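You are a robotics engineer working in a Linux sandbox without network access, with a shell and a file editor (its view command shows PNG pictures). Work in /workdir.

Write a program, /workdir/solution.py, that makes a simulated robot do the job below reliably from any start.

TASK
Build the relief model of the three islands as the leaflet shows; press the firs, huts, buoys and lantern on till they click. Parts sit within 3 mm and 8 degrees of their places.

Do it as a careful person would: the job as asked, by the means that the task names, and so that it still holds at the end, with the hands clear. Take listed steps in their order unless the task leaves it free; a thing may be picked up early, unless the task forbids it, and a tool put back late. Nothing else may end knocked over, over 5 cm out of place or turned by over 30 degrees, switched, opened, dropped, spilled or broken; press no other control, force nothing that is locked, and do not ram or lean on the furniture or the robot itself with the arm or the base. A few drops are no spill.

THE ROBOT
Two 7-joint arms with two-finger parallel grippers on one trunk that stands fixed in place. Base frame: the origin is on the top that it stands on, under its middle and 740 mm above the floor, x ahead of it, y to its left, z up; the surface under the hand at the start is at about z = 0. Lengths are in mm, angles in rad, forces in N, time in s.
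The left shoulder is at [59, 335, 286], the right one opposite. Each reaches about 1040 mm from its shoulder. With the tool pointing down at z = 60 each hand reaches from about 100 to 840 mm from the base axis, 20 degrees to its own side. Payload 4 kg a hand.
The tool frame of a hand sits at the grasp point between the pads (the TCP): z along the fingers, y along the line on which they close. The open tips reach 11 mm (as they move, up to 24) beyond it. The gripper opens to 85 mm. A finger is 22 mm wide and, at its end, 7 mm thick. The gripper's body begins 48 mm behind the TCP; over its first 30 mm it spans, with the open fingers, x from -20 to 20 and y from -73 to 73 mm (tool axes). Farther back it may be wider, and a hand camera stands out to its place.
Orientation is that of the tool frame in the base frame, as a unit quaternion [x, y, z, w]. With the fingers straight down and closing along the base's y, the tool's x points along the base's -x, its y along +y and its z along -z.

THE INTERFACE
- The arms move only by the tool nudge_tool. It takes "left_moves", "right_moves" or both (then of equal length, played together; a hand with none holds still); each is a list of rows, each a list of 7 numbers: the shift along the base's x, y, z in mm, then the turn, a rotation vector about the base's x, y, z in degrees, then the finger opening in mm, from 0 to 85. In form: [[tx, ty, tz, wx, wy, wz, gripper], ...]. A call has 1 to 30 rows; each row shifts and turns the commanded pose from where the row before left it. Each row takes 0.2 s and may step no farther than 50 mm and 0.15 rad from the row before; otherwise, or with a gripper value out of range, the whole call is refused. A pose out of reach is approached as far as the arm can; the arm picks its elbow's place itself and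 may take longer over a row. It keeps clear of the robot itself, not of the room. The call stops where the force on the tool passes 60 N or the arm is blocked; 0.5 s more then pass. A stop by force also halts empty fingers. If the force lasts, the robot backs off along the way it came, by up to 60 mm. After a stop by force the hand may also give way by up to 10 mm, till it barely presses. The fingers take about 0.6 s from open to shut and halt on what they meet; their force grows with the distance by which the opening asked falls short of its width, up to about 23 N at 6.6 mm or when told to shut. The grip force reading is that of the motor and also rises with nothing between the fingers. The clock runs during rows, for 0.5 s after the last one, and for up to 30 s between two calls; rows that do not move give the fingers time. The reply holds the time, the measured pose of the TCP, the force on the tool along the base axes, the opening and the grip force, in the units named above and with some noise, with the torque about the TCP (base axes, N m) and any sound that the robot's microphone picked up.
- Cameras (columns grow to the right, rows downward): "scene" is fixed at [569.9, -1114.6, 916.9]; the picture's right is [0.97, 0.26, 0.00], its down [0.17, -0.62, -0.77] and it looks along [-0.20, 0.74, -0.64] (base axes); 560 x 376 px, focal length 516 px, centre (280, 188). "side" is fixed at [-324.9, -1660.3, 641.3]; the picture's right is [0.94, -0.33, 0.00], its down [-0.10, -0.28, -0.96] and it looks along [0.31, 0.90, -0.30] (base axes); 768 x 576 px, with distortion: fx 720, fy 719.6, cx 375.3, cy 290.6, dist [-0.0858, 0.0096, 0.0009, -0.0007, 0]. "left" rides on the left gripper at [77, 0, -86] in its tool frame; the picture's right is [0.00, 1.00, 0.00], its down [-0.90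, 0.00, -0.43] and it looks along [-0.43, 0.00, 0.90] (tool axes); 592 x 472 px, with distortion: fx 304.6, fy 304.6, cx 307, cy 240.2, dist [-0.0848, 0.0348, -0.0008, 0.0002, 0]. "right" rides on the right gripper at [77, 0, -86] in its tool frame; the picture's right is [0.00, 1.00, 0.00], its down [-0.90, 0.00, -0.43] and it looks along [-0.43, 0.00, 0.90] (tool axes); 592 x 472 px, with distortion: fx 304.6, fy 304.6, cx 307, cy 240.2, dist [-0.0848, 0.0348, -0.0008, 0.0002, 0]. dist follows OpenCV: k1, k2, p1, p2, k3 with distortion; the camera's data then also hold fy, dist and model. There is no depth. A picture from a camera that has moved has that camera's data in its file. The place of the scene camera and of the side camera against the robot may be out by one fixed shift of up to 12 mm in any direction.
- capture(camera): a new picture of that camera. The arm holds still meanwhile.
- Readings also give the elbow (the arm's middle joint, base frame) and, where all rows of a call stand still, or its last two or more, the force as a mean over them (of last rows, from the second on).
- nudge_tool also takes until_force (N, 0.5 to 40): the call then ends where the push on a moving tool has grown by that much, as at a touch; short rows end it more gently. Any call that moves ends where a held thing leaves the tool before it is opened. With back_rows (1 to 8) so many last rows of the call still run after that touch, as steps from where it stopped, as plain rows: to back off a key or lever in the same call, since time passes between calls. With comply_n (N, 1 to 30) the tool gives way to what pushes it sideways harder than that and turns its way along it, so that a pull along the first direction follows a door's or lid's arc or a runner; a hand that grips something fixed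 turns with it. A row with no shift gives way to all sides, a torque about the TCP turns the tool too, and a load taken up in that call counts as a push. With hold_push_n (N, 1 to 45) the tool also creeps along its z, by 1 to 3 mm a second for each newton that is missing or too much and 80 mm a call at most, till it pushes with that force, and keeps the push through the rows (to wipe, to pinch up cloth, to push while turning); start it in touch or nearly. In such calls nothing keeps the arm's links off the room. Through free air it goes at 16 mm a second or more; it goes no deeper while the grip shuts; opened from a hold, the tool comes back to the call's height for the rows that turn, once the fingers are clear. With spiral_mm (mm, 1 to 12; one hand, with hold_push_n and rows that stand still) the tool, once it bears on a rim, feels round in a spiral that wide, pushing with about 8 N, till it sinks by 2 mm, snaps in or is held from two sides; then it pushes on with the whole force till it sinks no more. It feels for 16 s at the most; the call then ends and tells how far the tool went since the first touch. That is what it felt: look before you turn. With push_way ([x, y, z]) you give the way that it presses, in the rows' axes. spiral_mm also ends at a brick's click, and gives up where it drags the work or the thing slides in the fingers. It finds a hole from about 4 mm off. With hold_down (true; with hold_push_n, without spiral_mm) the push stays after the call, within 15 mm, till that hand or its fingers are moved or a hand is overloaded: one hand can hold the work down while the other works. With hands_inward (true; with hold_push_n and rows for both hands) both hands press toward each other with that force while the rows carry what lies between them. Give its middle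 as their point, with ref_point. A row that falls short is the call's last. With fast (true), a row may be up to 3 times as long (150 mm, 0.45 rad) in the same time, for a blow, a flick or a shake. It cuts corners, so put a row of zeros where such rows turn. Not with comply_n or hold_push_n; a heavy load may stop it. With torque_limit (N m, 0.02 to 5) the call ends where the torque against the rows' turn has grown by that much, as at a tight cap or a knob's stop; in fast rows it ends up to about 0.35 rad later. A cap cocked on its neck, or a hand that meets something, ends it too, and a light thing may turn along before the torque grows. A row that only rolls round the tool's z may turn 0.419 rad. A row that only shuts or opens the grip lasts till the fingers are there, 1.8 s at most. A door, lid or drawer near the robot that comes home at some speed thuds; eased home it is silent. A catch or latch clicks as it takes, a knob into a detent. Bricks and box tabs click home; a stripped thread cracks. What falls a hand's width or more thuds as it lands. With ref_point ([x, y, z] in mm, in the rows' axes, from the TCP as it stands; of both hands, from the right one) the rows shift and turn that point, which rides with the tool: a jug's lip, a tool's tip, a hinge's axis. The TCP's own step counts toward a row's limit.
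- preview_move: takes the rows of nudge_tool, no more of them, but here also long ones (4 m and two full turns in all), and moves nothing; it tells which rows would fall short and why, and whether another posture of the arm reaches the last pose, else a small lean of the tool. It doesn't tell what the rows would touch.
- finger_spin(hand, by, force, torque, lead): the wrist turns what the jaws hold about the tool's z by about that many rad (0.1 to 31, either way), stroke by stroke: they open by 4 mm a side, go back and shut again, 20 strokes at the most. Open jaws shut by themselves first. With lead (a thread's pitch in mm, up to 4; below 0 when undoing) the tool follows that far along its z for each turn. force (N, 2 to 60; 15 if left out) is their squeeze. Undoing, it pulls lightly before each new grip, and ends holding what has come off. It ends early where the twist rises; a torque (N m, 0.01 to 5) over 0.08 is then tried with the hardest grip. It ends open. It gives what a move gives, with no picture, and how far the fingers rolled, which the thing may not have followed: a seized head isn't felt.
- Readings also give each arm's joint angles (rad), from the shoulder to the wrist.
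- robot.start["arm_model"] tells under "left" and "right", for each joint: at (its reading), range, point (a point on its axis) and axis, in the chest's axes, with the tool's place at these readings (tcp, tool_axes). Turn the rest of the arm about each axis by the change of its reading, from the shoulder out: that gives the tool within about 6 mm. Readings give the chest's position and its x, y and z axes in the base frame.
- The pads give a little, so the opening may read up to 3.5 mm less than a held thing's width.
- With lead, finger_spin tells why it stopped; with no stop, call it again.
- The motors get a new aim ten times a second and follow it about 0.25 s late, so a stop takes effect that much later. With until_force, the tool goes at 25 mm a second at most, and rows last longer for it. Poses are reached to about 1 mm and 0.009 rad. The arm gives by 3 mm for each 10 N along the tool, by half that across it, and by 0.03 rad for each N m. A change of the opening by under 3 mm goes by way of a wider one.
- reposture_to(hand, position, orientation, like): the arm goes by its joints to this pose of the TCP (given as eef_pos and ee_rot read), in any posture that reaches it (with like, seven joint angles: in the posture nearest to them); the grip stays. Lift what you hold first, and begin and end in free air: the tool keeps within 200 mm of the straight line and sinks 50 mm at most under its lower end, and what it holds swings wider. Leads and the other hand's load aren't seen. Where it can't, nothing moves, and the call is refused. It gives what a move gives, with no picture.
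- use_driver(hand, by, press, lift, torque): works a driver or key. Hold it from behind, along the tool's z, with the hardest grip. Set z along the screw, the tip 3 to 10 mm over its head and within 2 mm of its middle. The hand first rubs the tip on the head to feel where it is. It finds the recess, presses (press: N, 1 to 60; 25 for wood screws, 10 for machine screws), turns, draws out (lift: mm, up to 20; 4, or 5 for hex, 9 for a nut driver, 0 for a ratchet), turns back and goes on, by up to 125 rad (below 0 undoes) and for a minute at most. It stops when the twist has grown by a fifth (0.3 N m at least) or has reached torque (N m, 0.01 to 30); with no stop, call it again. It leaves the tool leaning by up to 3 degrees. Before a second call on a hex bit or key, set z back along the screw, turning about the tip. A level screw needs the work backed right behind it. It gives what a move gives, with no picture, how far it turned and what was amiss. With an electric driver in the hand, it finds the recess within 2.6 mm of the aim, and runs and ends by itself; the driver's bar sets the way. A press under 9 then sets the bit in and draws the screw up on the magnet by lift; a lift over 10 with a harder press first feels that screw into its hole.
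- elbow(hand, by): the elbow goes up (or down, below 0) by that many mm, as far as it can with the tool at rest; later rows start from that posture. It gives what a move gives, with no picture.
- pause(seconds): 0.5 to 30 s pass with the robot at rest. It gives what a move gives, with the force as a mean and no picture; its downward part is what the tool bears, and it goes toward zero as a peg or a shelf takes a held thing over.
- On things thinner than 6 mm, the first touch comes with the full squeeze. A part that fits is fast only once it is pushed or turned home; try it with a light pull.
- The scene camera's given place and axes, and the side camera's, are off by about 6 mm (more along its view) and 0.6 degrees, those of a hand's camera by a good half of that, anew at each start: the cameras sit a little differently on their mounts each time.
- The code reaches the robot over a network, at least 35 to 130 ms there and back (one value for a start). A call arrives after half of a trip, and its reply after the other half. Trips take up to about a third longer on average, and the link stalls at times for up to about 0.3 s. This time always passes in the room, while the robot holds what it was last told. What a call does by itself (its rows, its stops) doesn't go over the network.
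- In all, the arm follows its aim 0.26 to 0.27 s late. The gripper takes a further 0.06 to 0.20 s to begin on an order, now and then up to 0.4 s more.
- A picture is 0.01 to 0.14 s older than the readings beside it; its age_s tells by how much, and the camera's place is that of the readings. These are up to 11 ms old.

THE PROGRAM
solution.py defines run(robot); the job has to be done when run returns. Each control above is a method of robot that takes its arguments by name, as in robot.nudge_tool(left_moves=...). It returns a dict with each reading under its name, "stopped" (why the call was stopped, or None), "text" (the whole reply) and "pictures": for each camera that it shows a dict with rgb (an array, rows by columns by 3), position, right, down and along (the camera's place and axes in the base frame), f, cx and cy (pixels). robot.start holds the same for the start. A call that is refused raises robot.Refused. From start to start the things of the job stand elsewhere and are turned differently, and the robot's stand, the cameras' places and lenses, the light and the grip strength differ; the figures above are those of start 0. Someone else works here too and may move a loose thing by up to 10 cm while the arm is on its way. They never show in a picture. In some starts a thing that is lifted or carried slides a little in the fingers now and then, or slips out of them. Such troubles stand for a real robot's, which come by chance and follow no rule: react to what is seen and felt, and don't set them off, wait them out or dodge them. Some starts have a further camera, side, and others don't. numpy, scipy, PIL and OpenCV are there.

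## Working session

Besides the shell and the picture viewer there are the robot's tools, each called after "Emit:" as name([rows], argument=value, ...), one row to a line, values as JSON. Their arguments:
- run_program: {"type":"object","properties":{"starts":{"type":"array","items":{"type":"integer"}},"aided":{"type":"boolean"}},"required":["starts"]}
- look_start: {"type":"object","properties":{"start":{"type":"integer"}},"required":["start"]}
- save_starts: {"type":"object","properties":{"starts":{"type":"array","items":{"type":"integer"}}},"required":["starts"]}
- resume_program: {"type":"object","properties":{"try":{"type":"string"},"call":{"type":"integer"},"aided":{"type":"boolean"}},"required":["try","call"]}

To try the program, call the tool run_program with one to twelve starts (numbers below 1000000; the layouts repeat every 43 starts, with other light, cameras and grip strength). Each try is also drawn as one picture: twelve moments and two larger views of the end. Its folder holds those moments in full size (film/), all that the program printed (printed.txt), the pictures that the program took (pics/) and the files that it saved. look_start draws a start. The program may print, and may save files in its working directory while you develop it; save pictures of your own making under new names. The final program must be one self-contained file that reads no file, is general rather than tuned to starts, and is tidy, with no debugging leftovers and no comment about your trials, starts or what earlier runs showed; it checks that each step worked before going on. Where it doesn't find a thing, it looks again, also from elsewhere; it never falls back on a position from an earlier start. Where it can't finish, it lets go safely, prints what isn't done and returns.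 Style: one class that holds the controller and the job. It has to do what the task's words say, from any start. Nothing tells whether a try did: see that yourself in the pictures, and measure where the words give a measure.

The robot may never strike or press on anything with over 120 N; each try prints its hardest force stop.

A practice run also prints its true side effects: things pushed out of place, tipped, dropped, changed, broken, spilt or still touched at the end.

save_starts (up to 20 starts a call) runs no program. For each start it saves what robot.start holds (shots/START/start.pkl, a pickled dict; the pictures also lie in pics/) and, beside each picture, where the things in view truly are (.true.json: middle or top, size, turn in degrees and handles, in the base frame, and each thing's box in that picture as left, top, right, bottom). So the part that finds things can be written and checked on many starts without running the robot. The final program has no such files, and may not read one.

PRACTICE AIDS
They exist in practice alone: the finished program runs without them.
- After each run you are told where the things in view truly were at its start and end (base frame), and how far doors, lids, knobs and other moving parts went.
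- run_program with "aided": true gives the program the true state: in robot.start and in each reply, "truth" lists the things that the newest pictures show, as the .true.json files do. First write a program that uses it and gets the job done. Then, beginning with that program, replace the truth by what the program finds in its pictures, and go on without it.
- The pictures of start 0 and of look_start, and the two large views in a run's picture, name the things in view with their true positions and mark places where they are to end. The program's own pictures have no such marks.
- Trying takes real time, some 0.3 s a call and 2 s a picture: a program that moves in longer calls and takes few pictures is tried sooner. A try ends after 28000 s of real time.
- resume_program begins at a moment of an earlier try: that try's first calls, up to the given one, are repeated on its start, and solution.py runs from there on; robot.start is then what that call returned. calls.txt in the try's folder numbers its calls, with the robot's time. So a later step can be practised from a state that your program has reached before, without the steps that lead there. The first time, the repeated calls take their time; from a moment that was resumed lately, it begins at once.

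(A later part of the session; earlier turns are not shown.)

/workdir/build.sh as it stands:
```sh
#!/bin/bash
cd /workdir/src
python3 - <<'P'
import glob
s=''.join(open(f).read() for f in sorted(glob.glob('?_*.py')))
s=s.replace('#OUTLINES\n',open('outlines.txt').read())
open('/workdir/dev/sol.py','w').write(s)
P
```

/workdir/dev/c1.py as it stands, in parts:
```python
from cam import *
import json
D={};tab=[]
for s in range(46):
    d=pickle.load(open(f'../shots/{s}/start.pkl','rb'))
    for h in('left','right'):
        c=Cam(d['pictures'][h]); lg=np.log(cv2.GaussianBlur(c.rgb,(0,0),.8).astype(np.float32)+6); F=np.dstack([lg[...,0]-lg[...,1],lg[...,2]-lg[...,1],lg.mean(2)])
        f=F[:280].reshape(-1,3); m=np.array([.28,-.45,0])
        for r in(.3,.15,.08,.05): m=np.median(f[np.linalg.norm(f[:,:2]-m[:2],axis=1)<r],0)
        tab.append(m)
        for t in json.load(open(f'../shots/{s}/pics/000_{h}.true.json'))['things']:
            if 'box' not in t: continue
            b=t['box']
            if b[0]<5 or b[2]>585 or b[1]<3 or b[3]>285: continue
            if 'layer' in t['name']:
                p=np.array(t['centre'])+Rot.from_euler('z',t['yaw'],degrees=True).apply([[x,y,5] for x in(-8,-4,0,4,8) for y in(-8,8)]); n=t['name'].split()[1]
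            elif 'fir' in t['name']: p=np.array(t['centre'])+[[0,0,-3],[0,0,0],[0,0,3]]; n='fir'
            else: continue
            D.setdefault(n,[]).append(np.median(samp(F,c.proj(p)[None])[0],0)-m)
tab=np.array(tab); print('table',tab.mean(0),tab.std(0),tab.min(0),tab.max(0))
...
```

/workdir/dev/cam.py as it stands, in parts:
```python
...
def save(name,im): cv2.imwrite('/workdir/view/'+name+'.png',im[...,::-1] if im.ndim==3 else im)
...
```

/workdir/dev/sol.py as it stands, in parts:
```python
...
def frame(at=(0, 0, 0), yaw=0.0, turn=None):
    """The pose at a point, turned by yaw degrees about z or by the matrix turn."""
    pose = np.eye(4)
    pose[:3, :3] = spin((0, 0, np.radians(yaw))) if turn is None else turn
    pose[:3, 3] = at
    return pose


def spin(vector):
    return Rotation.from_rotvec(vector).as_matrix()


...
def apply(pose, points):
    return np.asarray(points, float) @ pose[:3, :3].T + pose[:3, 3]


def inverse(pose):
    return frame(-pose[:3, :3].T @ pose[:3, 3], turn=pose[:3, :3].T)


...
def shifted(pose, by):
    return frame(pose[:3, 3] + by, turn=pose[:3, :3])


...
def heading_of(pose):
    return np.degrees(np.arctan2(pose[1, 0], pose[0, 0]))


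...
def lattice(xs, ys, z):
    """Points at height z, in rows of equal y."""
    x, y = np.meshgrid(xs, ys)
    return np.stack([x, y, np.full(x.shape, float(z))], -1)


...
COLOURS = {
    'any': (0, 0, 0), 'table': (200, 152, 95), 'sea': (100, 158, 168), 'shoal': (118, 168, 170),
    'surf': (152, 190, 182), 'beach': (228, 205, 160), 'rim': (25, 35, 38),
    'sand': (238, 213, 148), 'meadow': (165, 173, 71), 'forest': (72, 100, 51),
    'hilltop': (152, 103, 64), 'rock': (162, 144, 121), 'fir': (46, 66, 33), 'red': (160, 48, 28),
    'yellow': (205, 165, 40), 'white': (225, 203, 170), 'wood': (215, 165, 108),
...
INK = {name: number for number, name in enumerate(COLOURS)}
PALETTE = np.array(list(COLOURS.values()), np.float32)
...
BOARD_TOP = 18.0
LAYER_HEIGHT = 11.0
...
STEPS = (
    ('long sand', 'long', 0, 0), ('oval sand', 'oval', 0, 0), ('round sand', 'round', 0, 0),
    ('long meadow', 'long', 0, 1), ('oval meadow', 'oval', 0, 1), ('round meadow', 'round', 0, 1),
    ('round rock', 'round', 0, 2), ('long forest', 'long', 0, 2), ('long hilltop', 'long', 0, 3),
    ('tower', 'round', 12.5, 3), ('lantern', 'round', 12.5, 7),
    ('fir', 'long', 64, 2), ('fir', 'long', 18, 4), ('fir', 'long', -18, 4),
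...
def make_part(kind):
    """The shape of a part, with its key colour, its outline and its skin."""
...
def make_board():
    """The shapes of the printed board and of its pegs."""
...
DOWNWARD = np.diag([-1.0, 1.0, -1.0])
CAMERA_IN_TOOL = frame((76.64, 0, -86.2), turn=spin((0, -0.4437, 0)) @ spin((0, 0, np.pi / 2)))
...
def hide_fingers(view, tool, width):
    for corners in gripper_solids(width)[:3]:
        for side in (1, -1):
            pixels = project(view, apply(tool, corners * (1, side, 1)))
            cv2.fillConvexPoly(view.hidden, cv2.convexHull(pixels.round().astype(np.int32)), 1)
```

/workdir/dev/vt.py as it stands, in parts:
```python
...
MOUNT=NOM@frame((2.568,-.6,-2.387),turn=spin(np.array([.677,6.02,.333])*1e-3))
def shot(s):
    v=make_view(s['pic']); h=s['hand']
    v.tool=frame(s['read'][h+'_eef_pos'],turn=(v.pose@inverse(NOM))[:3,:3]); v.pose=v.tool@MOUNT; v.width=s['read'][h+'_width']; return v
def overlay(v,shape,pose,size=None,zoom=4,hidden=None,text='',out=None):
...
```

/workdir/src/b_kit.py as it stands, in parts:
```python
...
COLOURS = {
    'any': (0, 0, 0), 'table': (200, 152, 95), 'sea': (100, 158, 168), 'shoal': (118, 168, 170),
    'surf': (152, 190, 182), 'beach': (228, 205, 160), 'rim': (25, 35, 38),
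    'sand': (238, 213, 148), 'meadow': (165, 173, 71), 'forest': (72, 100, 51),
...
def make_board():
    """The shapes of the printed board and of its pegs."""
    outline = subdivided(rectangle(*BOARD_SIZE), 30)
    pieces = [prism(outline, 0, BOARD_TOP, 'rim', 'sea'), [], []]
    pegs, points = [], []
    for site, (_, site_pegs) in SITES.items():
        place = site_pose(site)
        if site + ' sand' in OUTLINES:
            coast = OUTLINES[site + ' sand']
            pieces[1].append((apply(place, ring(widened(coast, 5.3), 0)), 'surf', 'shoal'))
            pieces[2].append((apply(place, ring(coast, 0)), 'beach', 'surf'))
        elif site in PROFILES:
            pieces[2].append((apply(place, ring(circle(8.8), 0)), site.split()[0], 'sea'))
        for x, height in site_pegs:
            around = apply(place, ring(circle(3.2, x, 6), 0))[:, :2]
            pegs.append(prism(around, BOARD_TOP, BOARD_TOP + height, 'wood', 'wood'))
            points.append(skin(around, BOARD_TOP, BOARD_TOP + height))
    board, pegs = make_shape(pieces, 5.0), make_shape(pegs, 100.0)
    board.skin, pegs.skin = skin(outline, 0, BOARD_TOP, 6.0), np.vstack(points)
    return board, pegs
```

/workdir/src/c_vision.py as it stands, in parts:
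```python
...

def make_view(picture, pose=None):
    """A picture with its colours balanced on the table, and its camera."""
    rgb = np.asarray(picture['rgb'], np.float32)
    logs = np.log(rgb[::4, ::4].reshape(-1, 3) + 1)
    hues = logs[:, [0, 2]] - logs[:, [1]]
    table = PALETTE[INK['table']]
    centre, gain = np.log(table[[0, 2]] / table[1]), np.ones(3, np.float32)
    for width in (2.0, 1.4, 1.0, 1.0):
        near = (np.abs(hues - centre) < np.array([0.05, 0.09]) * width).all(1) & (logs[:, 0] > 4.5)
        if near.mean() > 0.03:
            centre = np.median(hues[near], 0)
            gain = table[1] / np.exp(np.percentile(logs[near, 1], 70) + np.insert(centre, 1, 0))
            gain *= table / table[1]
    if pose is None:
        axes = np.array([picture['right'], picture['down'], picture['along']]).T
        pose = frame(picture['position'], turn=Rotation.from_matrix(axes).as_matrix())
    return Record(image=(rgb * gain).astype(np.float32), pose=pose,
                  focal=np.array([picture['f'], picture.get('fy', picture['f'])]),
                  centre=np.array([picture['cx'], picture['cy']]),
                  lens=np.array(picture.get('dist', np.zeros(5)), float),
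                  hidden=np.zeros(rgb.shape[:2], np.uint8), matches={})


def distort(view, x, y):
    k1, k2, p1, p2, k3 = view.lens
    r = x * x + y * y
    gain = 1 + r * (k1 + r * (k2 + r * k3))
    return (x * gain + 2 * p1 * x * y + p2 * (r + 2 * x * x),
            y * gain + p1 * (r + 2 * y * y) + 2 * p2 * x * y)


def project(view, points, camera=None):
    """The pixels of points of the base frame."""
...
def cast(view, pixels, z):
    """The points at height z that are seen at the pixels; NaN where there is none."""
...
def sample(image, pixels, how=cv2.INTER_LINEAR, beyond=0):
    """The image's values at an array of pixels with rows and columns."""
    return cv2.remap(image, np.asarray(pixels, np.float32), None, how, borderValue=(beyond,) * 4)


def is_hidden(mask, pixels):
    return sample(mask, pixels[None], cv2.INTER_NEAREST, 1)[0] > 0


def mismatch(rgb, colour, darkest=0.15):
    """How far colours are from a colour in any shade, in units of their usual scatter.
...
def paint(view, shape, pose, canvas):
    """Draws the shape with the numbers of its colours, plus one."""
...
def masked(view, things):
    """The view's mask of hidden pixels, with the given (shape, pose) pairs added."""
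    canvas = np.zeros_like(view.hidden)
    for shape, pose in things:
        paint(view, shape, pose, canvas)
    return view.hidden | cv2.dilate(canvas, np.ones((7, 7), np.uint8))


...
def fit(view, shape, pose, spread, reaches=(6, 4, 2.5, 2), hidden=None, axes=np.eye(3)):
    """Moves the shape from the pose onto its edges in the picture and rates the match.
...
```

View /workdir/view/a.png

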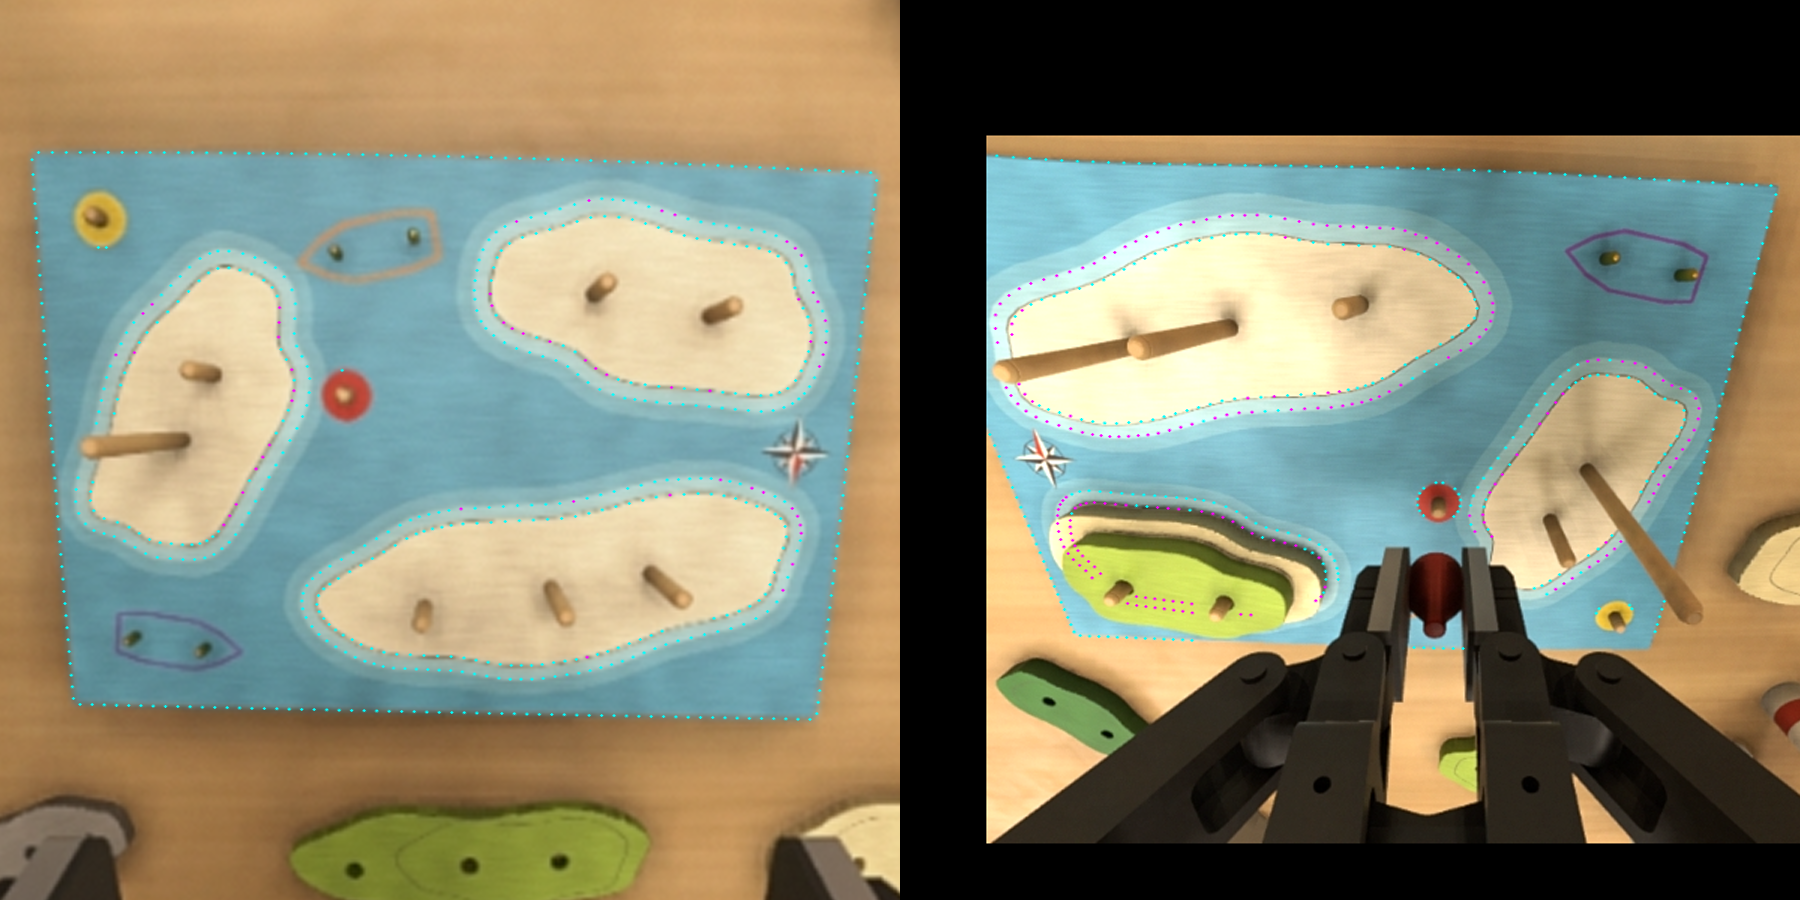

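```bash
cd /workdir/src; sed -i 's/widened(coast, 5.3)/widened(coast, 6.0)/; s/ring(coast, 0)), .beach/ring(widened(coast, -0.3), 0)), '"'"'beach/; s/circle(8.8)/circle(8.6)/' b_kit.py
sed -i "s/'sea': (100, 158, 168), 'shoal': (118, 168, 170),/'sea': (112, 160, 170), 'shoal': (136, 175, 179),/; s/'surf': (152, 190, 182), 'beach': (228, 205, 160)/'surf': (175, 200, 193), 'beach': (230, 208, 165)/" b_kit.py; ../build.sh; python3 /tmp/a.py | grep . | tail -23
```

```text
[ 295.5  -132.59    0.  ] -91.15348650311032 [ 2.75  0.26 -2.88] [ 3.06  5.65 -0.5 ] 0.24338904309904968
[ 4  7 10  8] [ 295.61 -132.62] [ 0.22 -0.27 -0.08] 0.18400338174724606
[ 0 11  2  9] [ 295.41 -132.43] [-0.    0.27  0.18] 0.2176656520159532
[ 9 11 14  8] [ 295.57 -132.7 ] [ 0.42 -0.04  0.17] 0.21270672531220694
[0 9 8 5] [ 295.58 -132.44] [ 0.09 -0.49 -0.09] 0.23794689424141327
[12  2 11  9] [ 295.42 -132.53] [ 0.11 -0.06  0.22] 0.2171991604772558
[4 6 7 1] [ 295.43 -132.53] [ 0.32 -0.03 -0.09] 0.18735702511826374
('sea', 'any') 2541 bias 0.16 mad 0.13 w 1.00
('surf', 'shoal') 3447 bias 0.11 mad 0.20 w 1.00
('beach', 'surf') 3016 bias 0.04 mad 0.23 w 1.00
('yellow', 'sea') 118 bias -0.02 mad 0.23 w 1.00
('red', 'sea') 145 bias 0.10 mad 0.14 w 1.00
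('sea', 'rim') 142 bias -0.13 mad 0.32 w 0.69
('rim', 'any') 157 bias 0.54 mad 0.15 w 0.69
{'sea': [117.0, 164.0, 174.0], 'surf': [180.0, 205.0, 197.0], 'beach': [234.0, 212.0, 169.0], 'red': [182.0, 76.0, 59.0], 'yellow': [202.0, 167.0, 62.0]}
4 [ 295.91 -132.73] -91.18817045329271
5 [ 296.12 -131.9 ] -91.29969081381267
13 [ 295.33 -132.65] -90.93838605085467
14 [ 295.23 -132.32] -91.0155166300552
22 [ 293.26 -132.72] -91.31084508490481
23 [ 292.86 -133.2 ] -91.25356707782461
31 [ 294.27 -133.07] -91.10865857415068
32 [ 293.96 -132.82] -91.15242142530407
```

```bash
cd /workdir/src; python3 - <<'E'
s=open('c_vision.py').read()
old=s[s.index("def make_view("):s.index("def distort(")]
new='''def table_gain(rgb):
    """The gains that give the table its usual colour, or None where too little of it shows."""
    logs = np.log(np.asarray(rgb, float)[::4, ::4].reshape(-1, 3) + 1)
    hues = logs - logs[:, [1]]
    table = PALETTE[INK['table']]
    centre = np.log(table / table[1])
    for width in (2.0, 1.4, 1.0, 1.0):
        near = (np.abs(hues - centre) < np.array([0.05, 1, 0.09]) * width).all(1)
        near &= logs[:, 0] > 4.5
        if near.mean() < 0.03:
            return None
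        centre = np.median(hues[near], 0)
    return table / np.exp(np.percentile(logs[near, 1], 70) + centre)


def make_view(picture, gain):
    """A picture with its colours balanced by the gains, and its camera."""
    image = (picture['rgb'] * gain).astype(np.float32)
    axes = np.array([picture['right'], picture['down'], picture['along']]).T
    return Record(image=image, hidden=np.zeros(image.shape[:2], np.uint8),
                  pose=frame(picture['position'], turn=Rotation.from_matrix(axes).as_matrix()),
                  focal=np.array([picture['f'], picture.get('fy', picture['f'])]),
                  centre=np.array([picture['cx'], picture['cy']]),
                  lens=np.array(picture.get('dist', np.zeros(5)), float))


'''
s=s.replace(old,new)
open('c_vision.py','w').write(s)
E
cat > d_find.py <<'E'

# ---------------------------------------------------------------- finding things

# The darkest shade in which a colour is taken as the sign of a part.
DARKEST = {'sand': 0.6, 'meadow': 0.45, 'forest': 0.55, 'hilltop': 0.5, 'rock': 0.55, 'fir': 0.35,
           'red': 0.4, 'yellow': 0.45, 'thatch': 0.5, 'slate': 0.45, 'orange': 0.45,
           'purple': 0.4, 'sea': 0.5, 'table': 0.3}
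LEVELS = 64


def make_colour_tables():
    """For each key colour, which of all quantised colours count as it."""
    levels = (np.arange(LEVELS, dtype=np.float32) + 0.5) ** 2 * 320 / LEVELS ** 2
    rgb = np.stack(np.meshgrid(levels, levels, levels, indexing='ij'), -1).reshape(-1, 3)
    far = {name: mismatch(rgb, PALETTE[INK[name]], dark) for name, dark in DARKEST.items()}
    return {name: far[name] < (2.2 if name == 'table' else np.minimum(far['table'] - 0.5, 2.4))
            for name in far}


def colour_mask(view, table):
    if not hasattr(view, 'codes'):
        smooth = cv2.GaussianBlur(view.image, (0, 0), 0.7)
        levels = (np.sqrt(np.clip(smooth / 320, 0, 0.999)) * LEVELS).astype(np.int32)
        view.codes = (levels[..., 0] * LEVELS + levels[..., 1]) * LEVELS + levels[..., 2]
    return (table[view.codes] & (view.hidden == 0)).astype(np.uint8)


def blobs(mask, least=8):
    """The pixels of each patch of the mask."""
    labels, _ = ndimage.label(mask)
    for number, box in enumerate(ndimage.find_objects(labels), 1):
        rows, columns = np.nonzero(labels[box] == number)
        if len(rows) >= least:
            yield np.c_[columns + box[1].start, rows + box[0].start]


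def long_axis(points):
    """The heading in degrees along which the points spread most."""
    _, vectors = np.linalg.eigh(np.cov(points[:, :2].T))
    return np.degrees(np.arctan2(vectors[1, 1], vectors[0, 1]))


def key_pixels(view, shape, pose):
    drawn = paint(view, shape, pose, np.zeros_like(view.hidden))
    found = cv2.findNonZero(((drawn == INK[shape.key] + 1) & (view.hidden == 0)).view(np.uint8))
    return np.zeros((0, 2)) if found is None else found[:, 0]


def pose_on_blob(view, shape, rest, blob, yaw):
    """The resting pose, turned by yaw, whose key colour covers the blob; None if sizes differ."""
    middle = apply(rest, shape.middle)
    seen = cast(view, blob.mean(0), middle[2])
    pose = frame(seen * (1, 1, 0), yaw) @ frame(-middle * (1, 1, 0)) @ rest
    pixels = key_pixels(view, shape, pose)
    if len(pixels) < 4 or not 0.2 < len(blob) / len(pixels) < 2.5:
        return None
    pose = shifted(pose, seen - cast(view, pixels.mean(0), middle[2]))
    return pose if np.isfinite(pose).all() else None


def match_blob(view, shape, blob, rests):
    """The best match of the shape, in one of the resting poses, to a blob of its key colour."""
    best = None
    points = cast(view, blob[::1 + len(blob) // 200], rests[0][2, 3] + shape.middle[2])
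    size = np.linalg.norm(shape.high - shape.low)
    if not np.isfinite(points).all():
        return None
    if not 0.12 * size < np.ptp(points, axis=0).max() < 1.6 * size:
        return None
    reach = np.clip(1500 / np.linalg.norm(points.mean(0) - view.pose[:3, 3]), 4, 10)
    for rest in rests:
        standing = shape.turned and abs(rest[2, 2]) > 0.99
        turns = [0] if standing else range(0, 360, 45 if shape.turned else 180)
        for turn in turns:
            pose = pose_on_blob(view, shape, rest, blob, long_axis(points) + turn)
            if pose is None:
                continue
            spread = (6, 6, 0.01, 0.01, 0.01, 0.01 if standing else 12)
            match = fit(view, shape, pose, spread, (reach, 0.6 * reach, 2.5, 2))
            if match.share > 0.4 and (best is None or match.score > best.score):
                best = match
    return best


def table_around(view, match, table):
    """The share of a match's surroundings that looks like the table."""
    inside = (match.edges.drawn > 0).view(np.uint8)
    around = cv2.dilate(inside, np.ones((15, 15))) > cv2.dilate(inside, np.ones((5, 5)))
    around &= view.hidden == 0
    return table[around].mean() if around.any() else 0.0


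def find_board(view, board, sea):
    """The pose at which the board's blue best covers the blue in the view, and how well."""
    cell = 6.0
    grid = lattice(np.arange(-100, 760, cell), np.arange(-1250, 850, cell), BOARD_TOP)
    pixels = project(view, grid)
    seen = sample(view.hidden, pixels, cv2.INTER_NEAREST, 1) == 0
    blue = np.where(seen, sample(sea.astype(np.float32), pixels) * 2 - 1, 0).astype(np.float32)
    above = Record(pose=frame((0, 0, 1e5), turn=DOWNWARD @ spin((0, 0, np.pi))), lens=np.zeros(5),
                   focal=np.full(2, 1e5 / cell), centre=np.full(2, 32.0))
    best = (-1.0, None)
    for yaw in range(0, 360, 5):
        drawn = paint(above, board, frame(yaw=yaw), np.zeros((65, 65), np.uint8))[::-1]
        water = (drawn == INK['sea'] + 1).astype(np.float32)
        land = (drawn == INK['beach'] + 1) | (cv2.dilate(drawn, np.ones((7, 7))) > 0) & (drawn == 0)
        pattern = (water / water.sum() - land / land.sum()).astype(np.float32) / 2
        _, score, _, (column, row) = cv2.minMaxLoc(cv2.matchTemplate(blue, pattern, cv2.TM_CCORR))
        if score > best[0]:
            best = (score, frame(grid[row + 32, column + 32] * (1, 1, 0), yaw))
    return best

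E
../build.sh; python3 - <<'E'
s=open('/workdir/dev/vt.py').read()
s=s.replace("v=make_view(s['pic']);","v=mv(s['pic']);").replace("def shot(s):","def mv(p):\n    g=table_gain(p['rgb']); return make_view(p,np.ones(3) if g is None else g)\ndef shot(s):")
s+='''
import json
def start(n):
    st=pickle.load(open('/workdir/shots/%d/start.pkl'%n,'rb')); T={}
    for c in st['pictures']:
        d=json.load(open('/workdir/shots/%d/pics/000_%s.true.json'%(n,c)))
        for t in (d if isinstance(d,list) else d['things']): T[t['name'],tuple(t['centre'])]=t
    return st,list(T.values())
def kindof(n):
    n=n.replace(' layer','').replace('model ','').replace('lighthouse ','')
    for k in ('hut','lantern'):
        if k in n: return k
    return n
def sview(st,h):
    v=mv(st['pictures'][h])
    if h in('left','right'): hide_fingers(v,v.pose@inverse(CAMERA_IN_TOOL),85)
    return v
'''
open('/workdir/dev/vt.py','w').write(s)
E
cat > /tmp/a.py <<'E'
import sys; sys.path.insert(0,'/workdir/dev')
from vt import *
B,P=make_board(); t=time.time(); CT=make_colour_tables(); print(time.time()-t)
for n in range(43):
    st,T=start(n); b=[t for t in T if 'board' in t['name']][0]; o='%2d %4d %4d %4d'%(n,*b['centre'][:2],b['yaw'])
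    for c in st['pictures']:
        v=sview(st,c); t=time.time(); s,p=find_board(v,B,colour_mask(v,CT['sea']))
        o+=' | %s %.2f %3.0f %3.0f'%(c[:2],s,min(999,np.linalg.norm(p[:2,3]-b['centre'][:2])),abs((heading_of(p)-b['yaw']+180)%360-180))
    print(o)
print(time.time()-t)
E
python3 /tmp/a.py
```

```text
0.6646485328674316
 0  295 -132  -91 | sc 0.79  21   1 | ri 0.52   8   1 | le 0.49   2   1 | si 0.09 916   4
 1  344  -30  -91 | sc 0.80  13   1 | ri 0.81  10   1 | le 0.78   4   1 | si 0.76  25   1
 2  345 -204  -90 | sc 0.78  17   0 | ri 0.43   2   0 | le 0.70  12   0 | si 0.82  17   0
 3  338 -226  -90 | sc 0.88  24   0 | ri 0.88   7   0 | le 0.72  10   0 | si 0.26  10   0
 4  332 -120  -90 | sc 0.83  12   0 | ri 0.27   4   0 | le 0.82   2   0 | si 0.62  33   0
 5  322 -219  -93 | sc 0.76  15   2 | ri 0.80  10   3 | le 0.47   7   2 | si 0.74  30   2
 6  330 -104  -88 | sc 0.78   6   2 | ri 0.81   2   2 | le 0.86   6   2 | si 0.72  13   2
 7  314 -530  -93 | sc 0.77  13   2 | ri 0.66   6   3 | le 0.25 732 128 | si 0.74  12   3
 8  336 -222  -89 | sc 0.85  10   1 | ri 0.86   4   1 | le 0.23   6   1 | si 0.78   4   1
 9  332  -20  -90 | sc 0.79  12   0 | ri 0.81   0   0 | le 0.62   0   0 | si 0.59  34   0
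10  332 -320  -90 | sc 0.87  13   0 | ri 0.36   6   0 | le 0.23   0   0 | si 0.82   8   0
11  246   63 -132 | sc 0.76   2   2 | ri 0.31   5   2 | le 0.14 592  28 | si 0.55  21   2
12  333 -726  -92 | sc 0.77  12   2 | ri 0.72   4   2 | le 0.21 870 153 | si 0.73   7   2
13  305 -110  -87 | sc 0.81   3   2 | ri 0.78   7   3 | le 0.56   3   2 | si 0.75  11   2
14  326 -106  -91 | sc 0.80  23   1 | ri 0.82   2   1 | le 0.63   4   1 | si 0.32  12   1
15  248 -449  -90 | sc 0.85  11   0 | ri 0.53   3   0 | le 0.21 720 130 | si 0.81  15   0
16  335   11  -90 | sc 0.77  24   0 | ri 0.81   3   0 | le 0.58   3   0 | si 0.62  19   0
17  332 -220  -90 | sc 0.81  20   0 | ri 0.76   7   0 | le 0.65   2   0 | si 0.82  23   0
18  332 -620  -90 | sc 0.89  19   0 | ri 0.80   0   0 | le 0.28 804   0 | si 0.80  19   0
19  258 -513 -165 | sc 0.31  16   0 | ri 0.45   4   0 | le 0.25 742 160 | si 0.37  33   0
20  343 -212  -90 | sc 0.80   6   0 | ri 0.76   1   0 | le 0.74   1   0 | si 0.76  14   0
21  328 -318  -89 | sc 0.86   6   1 | ri 0.39   8   1 | le 0.21   8   1 | si 0.77  11   1
22  343   97  -91 | sc 0.83   3   1 | ri 0.85   3   1 | le 0.13 568  79 | si 0.64  15   1
23  332 -420  -90 | sc 0.88  12   0 | ri 0.87   2   0 | le 0.53   7   0 | si 0.80  14   0
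24  271 -170  -86 | sc 0.85  25   1 | ri 0.44   1   1 | le 0.35   1   1 | si 0.58  29   1
25  338  -26  -88 | sc 0.77  12   2 | ri 0.86   8   2 | le 0.71   0   2 | si 0.66  19   2
26  308 -323  -90 | sc 0.80  32   0 | ri 0.88   3   0 | le 0.58   3   0 | si 0.73  27   0
27  337  -23  -88 | sc 0.87  16   2 | ri 0.83   6   2 | le 0.22  10   2 | si 0.75  27   2
28  282   30  -90 | sc 0.78  13   0 | ri 0.77   6   0 | le 0.19 652 155 | si 0.74  16   0
29  315  -11  -89 | sc 0.78  15   1 | ri 0.86   8   1 | le 0.22 709 154 | si 0.78   6   1
30  325 -311  -90 | sc 0.89  11   0 | ri 0.58   3   0 | le 0.20   6   0 | si 0.70  14   0
31  269  -52    3 | sc 0.66  37   3 | ri 0.62   4   3 | le 0.19 762  72 | si 0.62   9   2
32  332 -120  -90 | sc 0.82  16   0 | ri 0.72   4   0 | le 0.20   6   0 | si 0.66  36   0
33  334   85  -90 | sc 0.75   4   0 | ri 0.91   4   0 | le 0.16   4   0 | si 0.76  12   0
34  332 -420  -90 | sc 0.88   8   0 | ri 0.61   2   0 | le 0.49   2   0 | si 0.76  10   0
35  337   70  -89 | sc 0.83  11   1 | ri 0.82   1   1 | le 0.86   5   1 | si 0.77   8   1
36  323 -119  -90 | sc 0.82   9   0 | ri 0.82   4   0 | le 0.85   4   0 | si 0.73  23   0
37  282 -270  -90 | sc 0.90   4   0 | ri 0.13 152  80 | le 0.50   8   0 | si 0.80   8   0
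38  320 -123  -92 | sc 0.86  13   2 | ri 0.76   1   2 | le 0.62   6   3 | si 0.70  14   2
39  332 -220  -90 | sc 0.88  18   0 | ri 0.78   2   0 | le 0.77   2   0 | si 0.83  13   0
40  341 -223  -92 | sc 0.84  11   2 | ri 0.59   3   2 | le 0.27   3   2 | si 0.79  11   3
41  275   54  -90 | sc 0.81   9   0 | ri 0.79   4   0 | le 0.19 635 155 | si 0.54   5   0
42  332 -120  -90 | sc 0.88   2   0 | ri 0.56   7   0 | le 0.64   2   0 | si 0.80  10   0
0.16530227661132812
```

```bash
cd /workdir/src; cat >> d_find.py <<'E'

def detect(view, shapes, tables, rests=None, near=None, radius=None):
    """All matches of the shapes (by kind) in the view, the best first, none overlapping another.

    rests gives the resting poses to try for each kind; without it the parts stand upright.
    """
    matches = []
    for key in {shape.key for shape in shapes.values()}:
        for blob in blobs(colour_mask(view, tables[key])):
            spot = cast(view, blob.mean(0), LAYER_HEIGHT)
            if not np.linalg.norm(spot - view.pose[:3, 3]) < SIGHT:
                continue
            if near is not None and np.linalg.norm(spot[:2] - near[:2]) > radius:
                continue
            for kind, shape in shapes.items():
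                if shape.key == key:
                    match = match_blob(view, shape, blob, rests[kind] if rests else [np.eye(4)])
                    if match and match.score > 0.3:
                        match.kind, match.middle = kind, apply(match.pose, shape.middle)
                        matches.append(match)
    kept = []
    for match in sorted(matches, key=lambda match: -match.score):
        if all(np.linalg.norm((match.middle - other.middle)[:2]) > 12 for other in kept):
            kept.append(match)
    return kept

E
sed -i 's/^LEVELS = 64/LEVELS = 64\nSIGHT = 680.0/' d_find.py; ../build.sh
cat > /tmp/a.py <<'E'
import sys; sys.path.insert(0,'/workdir/dev')
from vt import *
import collections
B,P=make_board(); CT=make_colour_tables(); SH={k:make_part(k) for k in dict.fromkeys(s[0] for s in STEPS)}
good=collections.defaultdict(list); bad=[]; miss=[]; cols=collections.defaultdict(list); tt=[]
for n in range(43):
    st,T=start(n); b=[t for t in T if 'board' in t['name']][0]; bp=frame((*b['centre'][:2],0),b['yaw'])
    for c in('left','right'):
        v=sview(st,c); v.hidden=masked(v,[(B,bp),(P,bp)]); t=time.time(); M=detect(v,SH,CT); tt.append(time.time()-t); tm=colour_mask(v,CT['table'])
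        for m in M: m.ar=table_around(v,m,tm); m.ok=False
        for t in T:
            k=kindof(t['name'])
            if k not in SH: continue
            sh=SH[k]; p=frame((*t['centre'][:2],0),t['yaw'])@frame(-sh.middle*[1,1,0])
            h=[m for m in M if m.kind==k and np.linalg.norm(m.middle[:2]-t['centre'][:2])<15 and (sh.turned or abs((heading_of(m.pose)-t['yaw']+180)%360-180)<10)]
            if h:
                m=h[0]; m.ok=True; good[k].append((m.score,m.ar))
                for j in np.unique(m.edges.drawn):
                    e=cv2.erode((m.edges.drawn==j).astype(np.uint8),None)>0
                    if j>1 and e.any(): cols[k,list(COLOURS)[j-1]].append(np.median(v.image[e],0))
            elif not is_hidden(cv2.dilate(v.hidden,np.ones((15,15))),project(v,apply(p,sh.vertices))).any() and np.linalg.norm(p[:3,3]-v.pose[:3,3])<650:
                r=fit(v,sh,p,(6,6,.01,.01,.01,3),(8,4,2.5,2)); miss.append(overlay(v,sh,r.pose,text='%d %s %.2f'%(n,k,r.score),out=150))
        for m in M:
            if not m.ok and m.ar>.4: bad.append((m.kind,m.score,overlay(v,SH[m.kind],m.pose,text='%d %s %.2f'%(n,m.kind.replace(' ','')[:7],m.score),out=150)))
for k,a in good.items(): print(k,len(a),np.percentile(np.array(a)[:,0],[0,10,50]),np.percentile(np.array(a)[:,1],[0,10]))
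for k,a in cols.items(): a=np.array(a); print(k,np.median(a,0).round(),np.std(np.log(a[:,[0,2]]/a[:,[1]]),0),np.percentile(a.sum(1),[0,100])/np.median(a.sum(1)))
print(len(miss),len(bad),np.percentile(tt,[50,100]))
save('a',grid(miss[:120],12)); bad.sort(key=lambda b:(b[0],-b[1])); save('b',grid([b[2] for b in bad[::1+len(bad)//156]],13))
E
python3 /tmp/a.py
```

```text
long meadow 70 [0.75 0.88 0.93] [0.96 1.  ]
round sand 16 [0.5  0.65 0.89] [1. 1.]
oval sand 73 [0.56 0.77 0.89] [0.99 1.  ]
orange boat 33 [0.31 0.71 0.8 ] [0.98 1.  ]
round rock 33 [0.8  0.87 0.94] [1. 1.]
oval meadow 49 [0.74 0.9  0.95] [0.96 1.  ]
fir 99 [0.58 0.73 0.8 ] [1. 1.]
long forest 44 [0.38 0.81 0.87] [1. 1.]
purple boat 31 [0.32 0.66 0.78] [0.96 1.  ]
round meadow 38 [0.74 0.87 0.92] [0.99 1.  ]
long sand 17 [0.54 0.74 0.87] [1. 1.]
tower 4 [0.76 0.79 0.87] [1. 1.]
('long meadow', 'meadow') [158. 168.  64.] [0.02 0.04] [0.76 1.16]
('round sand', 'sand') [229. 210. 146.] [0.06 0.04] [0.48 1.05]
('oval sand', 'sand') [237. 214. 151.] [0.04 0.02] [0.88 1.06]
('orange boat', 'white') [228. 209. 179.] [0.08 0.05] [0.54 1.12]
('orange boat', 'orange') [150.  79.  33.] [0.09 0.36] [0.67 1.49]
('round rock', 'rock') [150. 133. 113.] [0.01 0.01] [0.76 1.14]
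('oval meadow', 'meadow') [147. 155.  57.] [0.02 0.05] [0.85 1.16]
('fir', 'fir') [45. 61. 30.] [0.05 0.05] [0.69 1.19]
('long forest', 'forest') [ 82. 116.  57.] [0.04 0.07] [0.79 1.19]
('purple boat', 'white') [226. 212. 182.] [0.07 0.11] [0.51 1.14]
('purple boat', 'purple') [106.  72. 103.] [0.07 0.06] [0.57 1.37]
('round meadow', 'meadow') [156. 162.  64.] [0.02 0.06] [0.88 1.15]
('long sand', 'sand') [226. 199. 137.] [0.05 0.02] [0.93 1.13]
('tower', 'red') [123.  43.  23.] [0.03 0.04] [0.93 1.02]
('tower', 'white') [170. 139. 107.] [0.02 0.02] [0.88 1.09]
('tower', 'wood') [225. 175. 117.] [0.02 0.01] [0.88 1.02]
66 360 [2.18 3.76]
```

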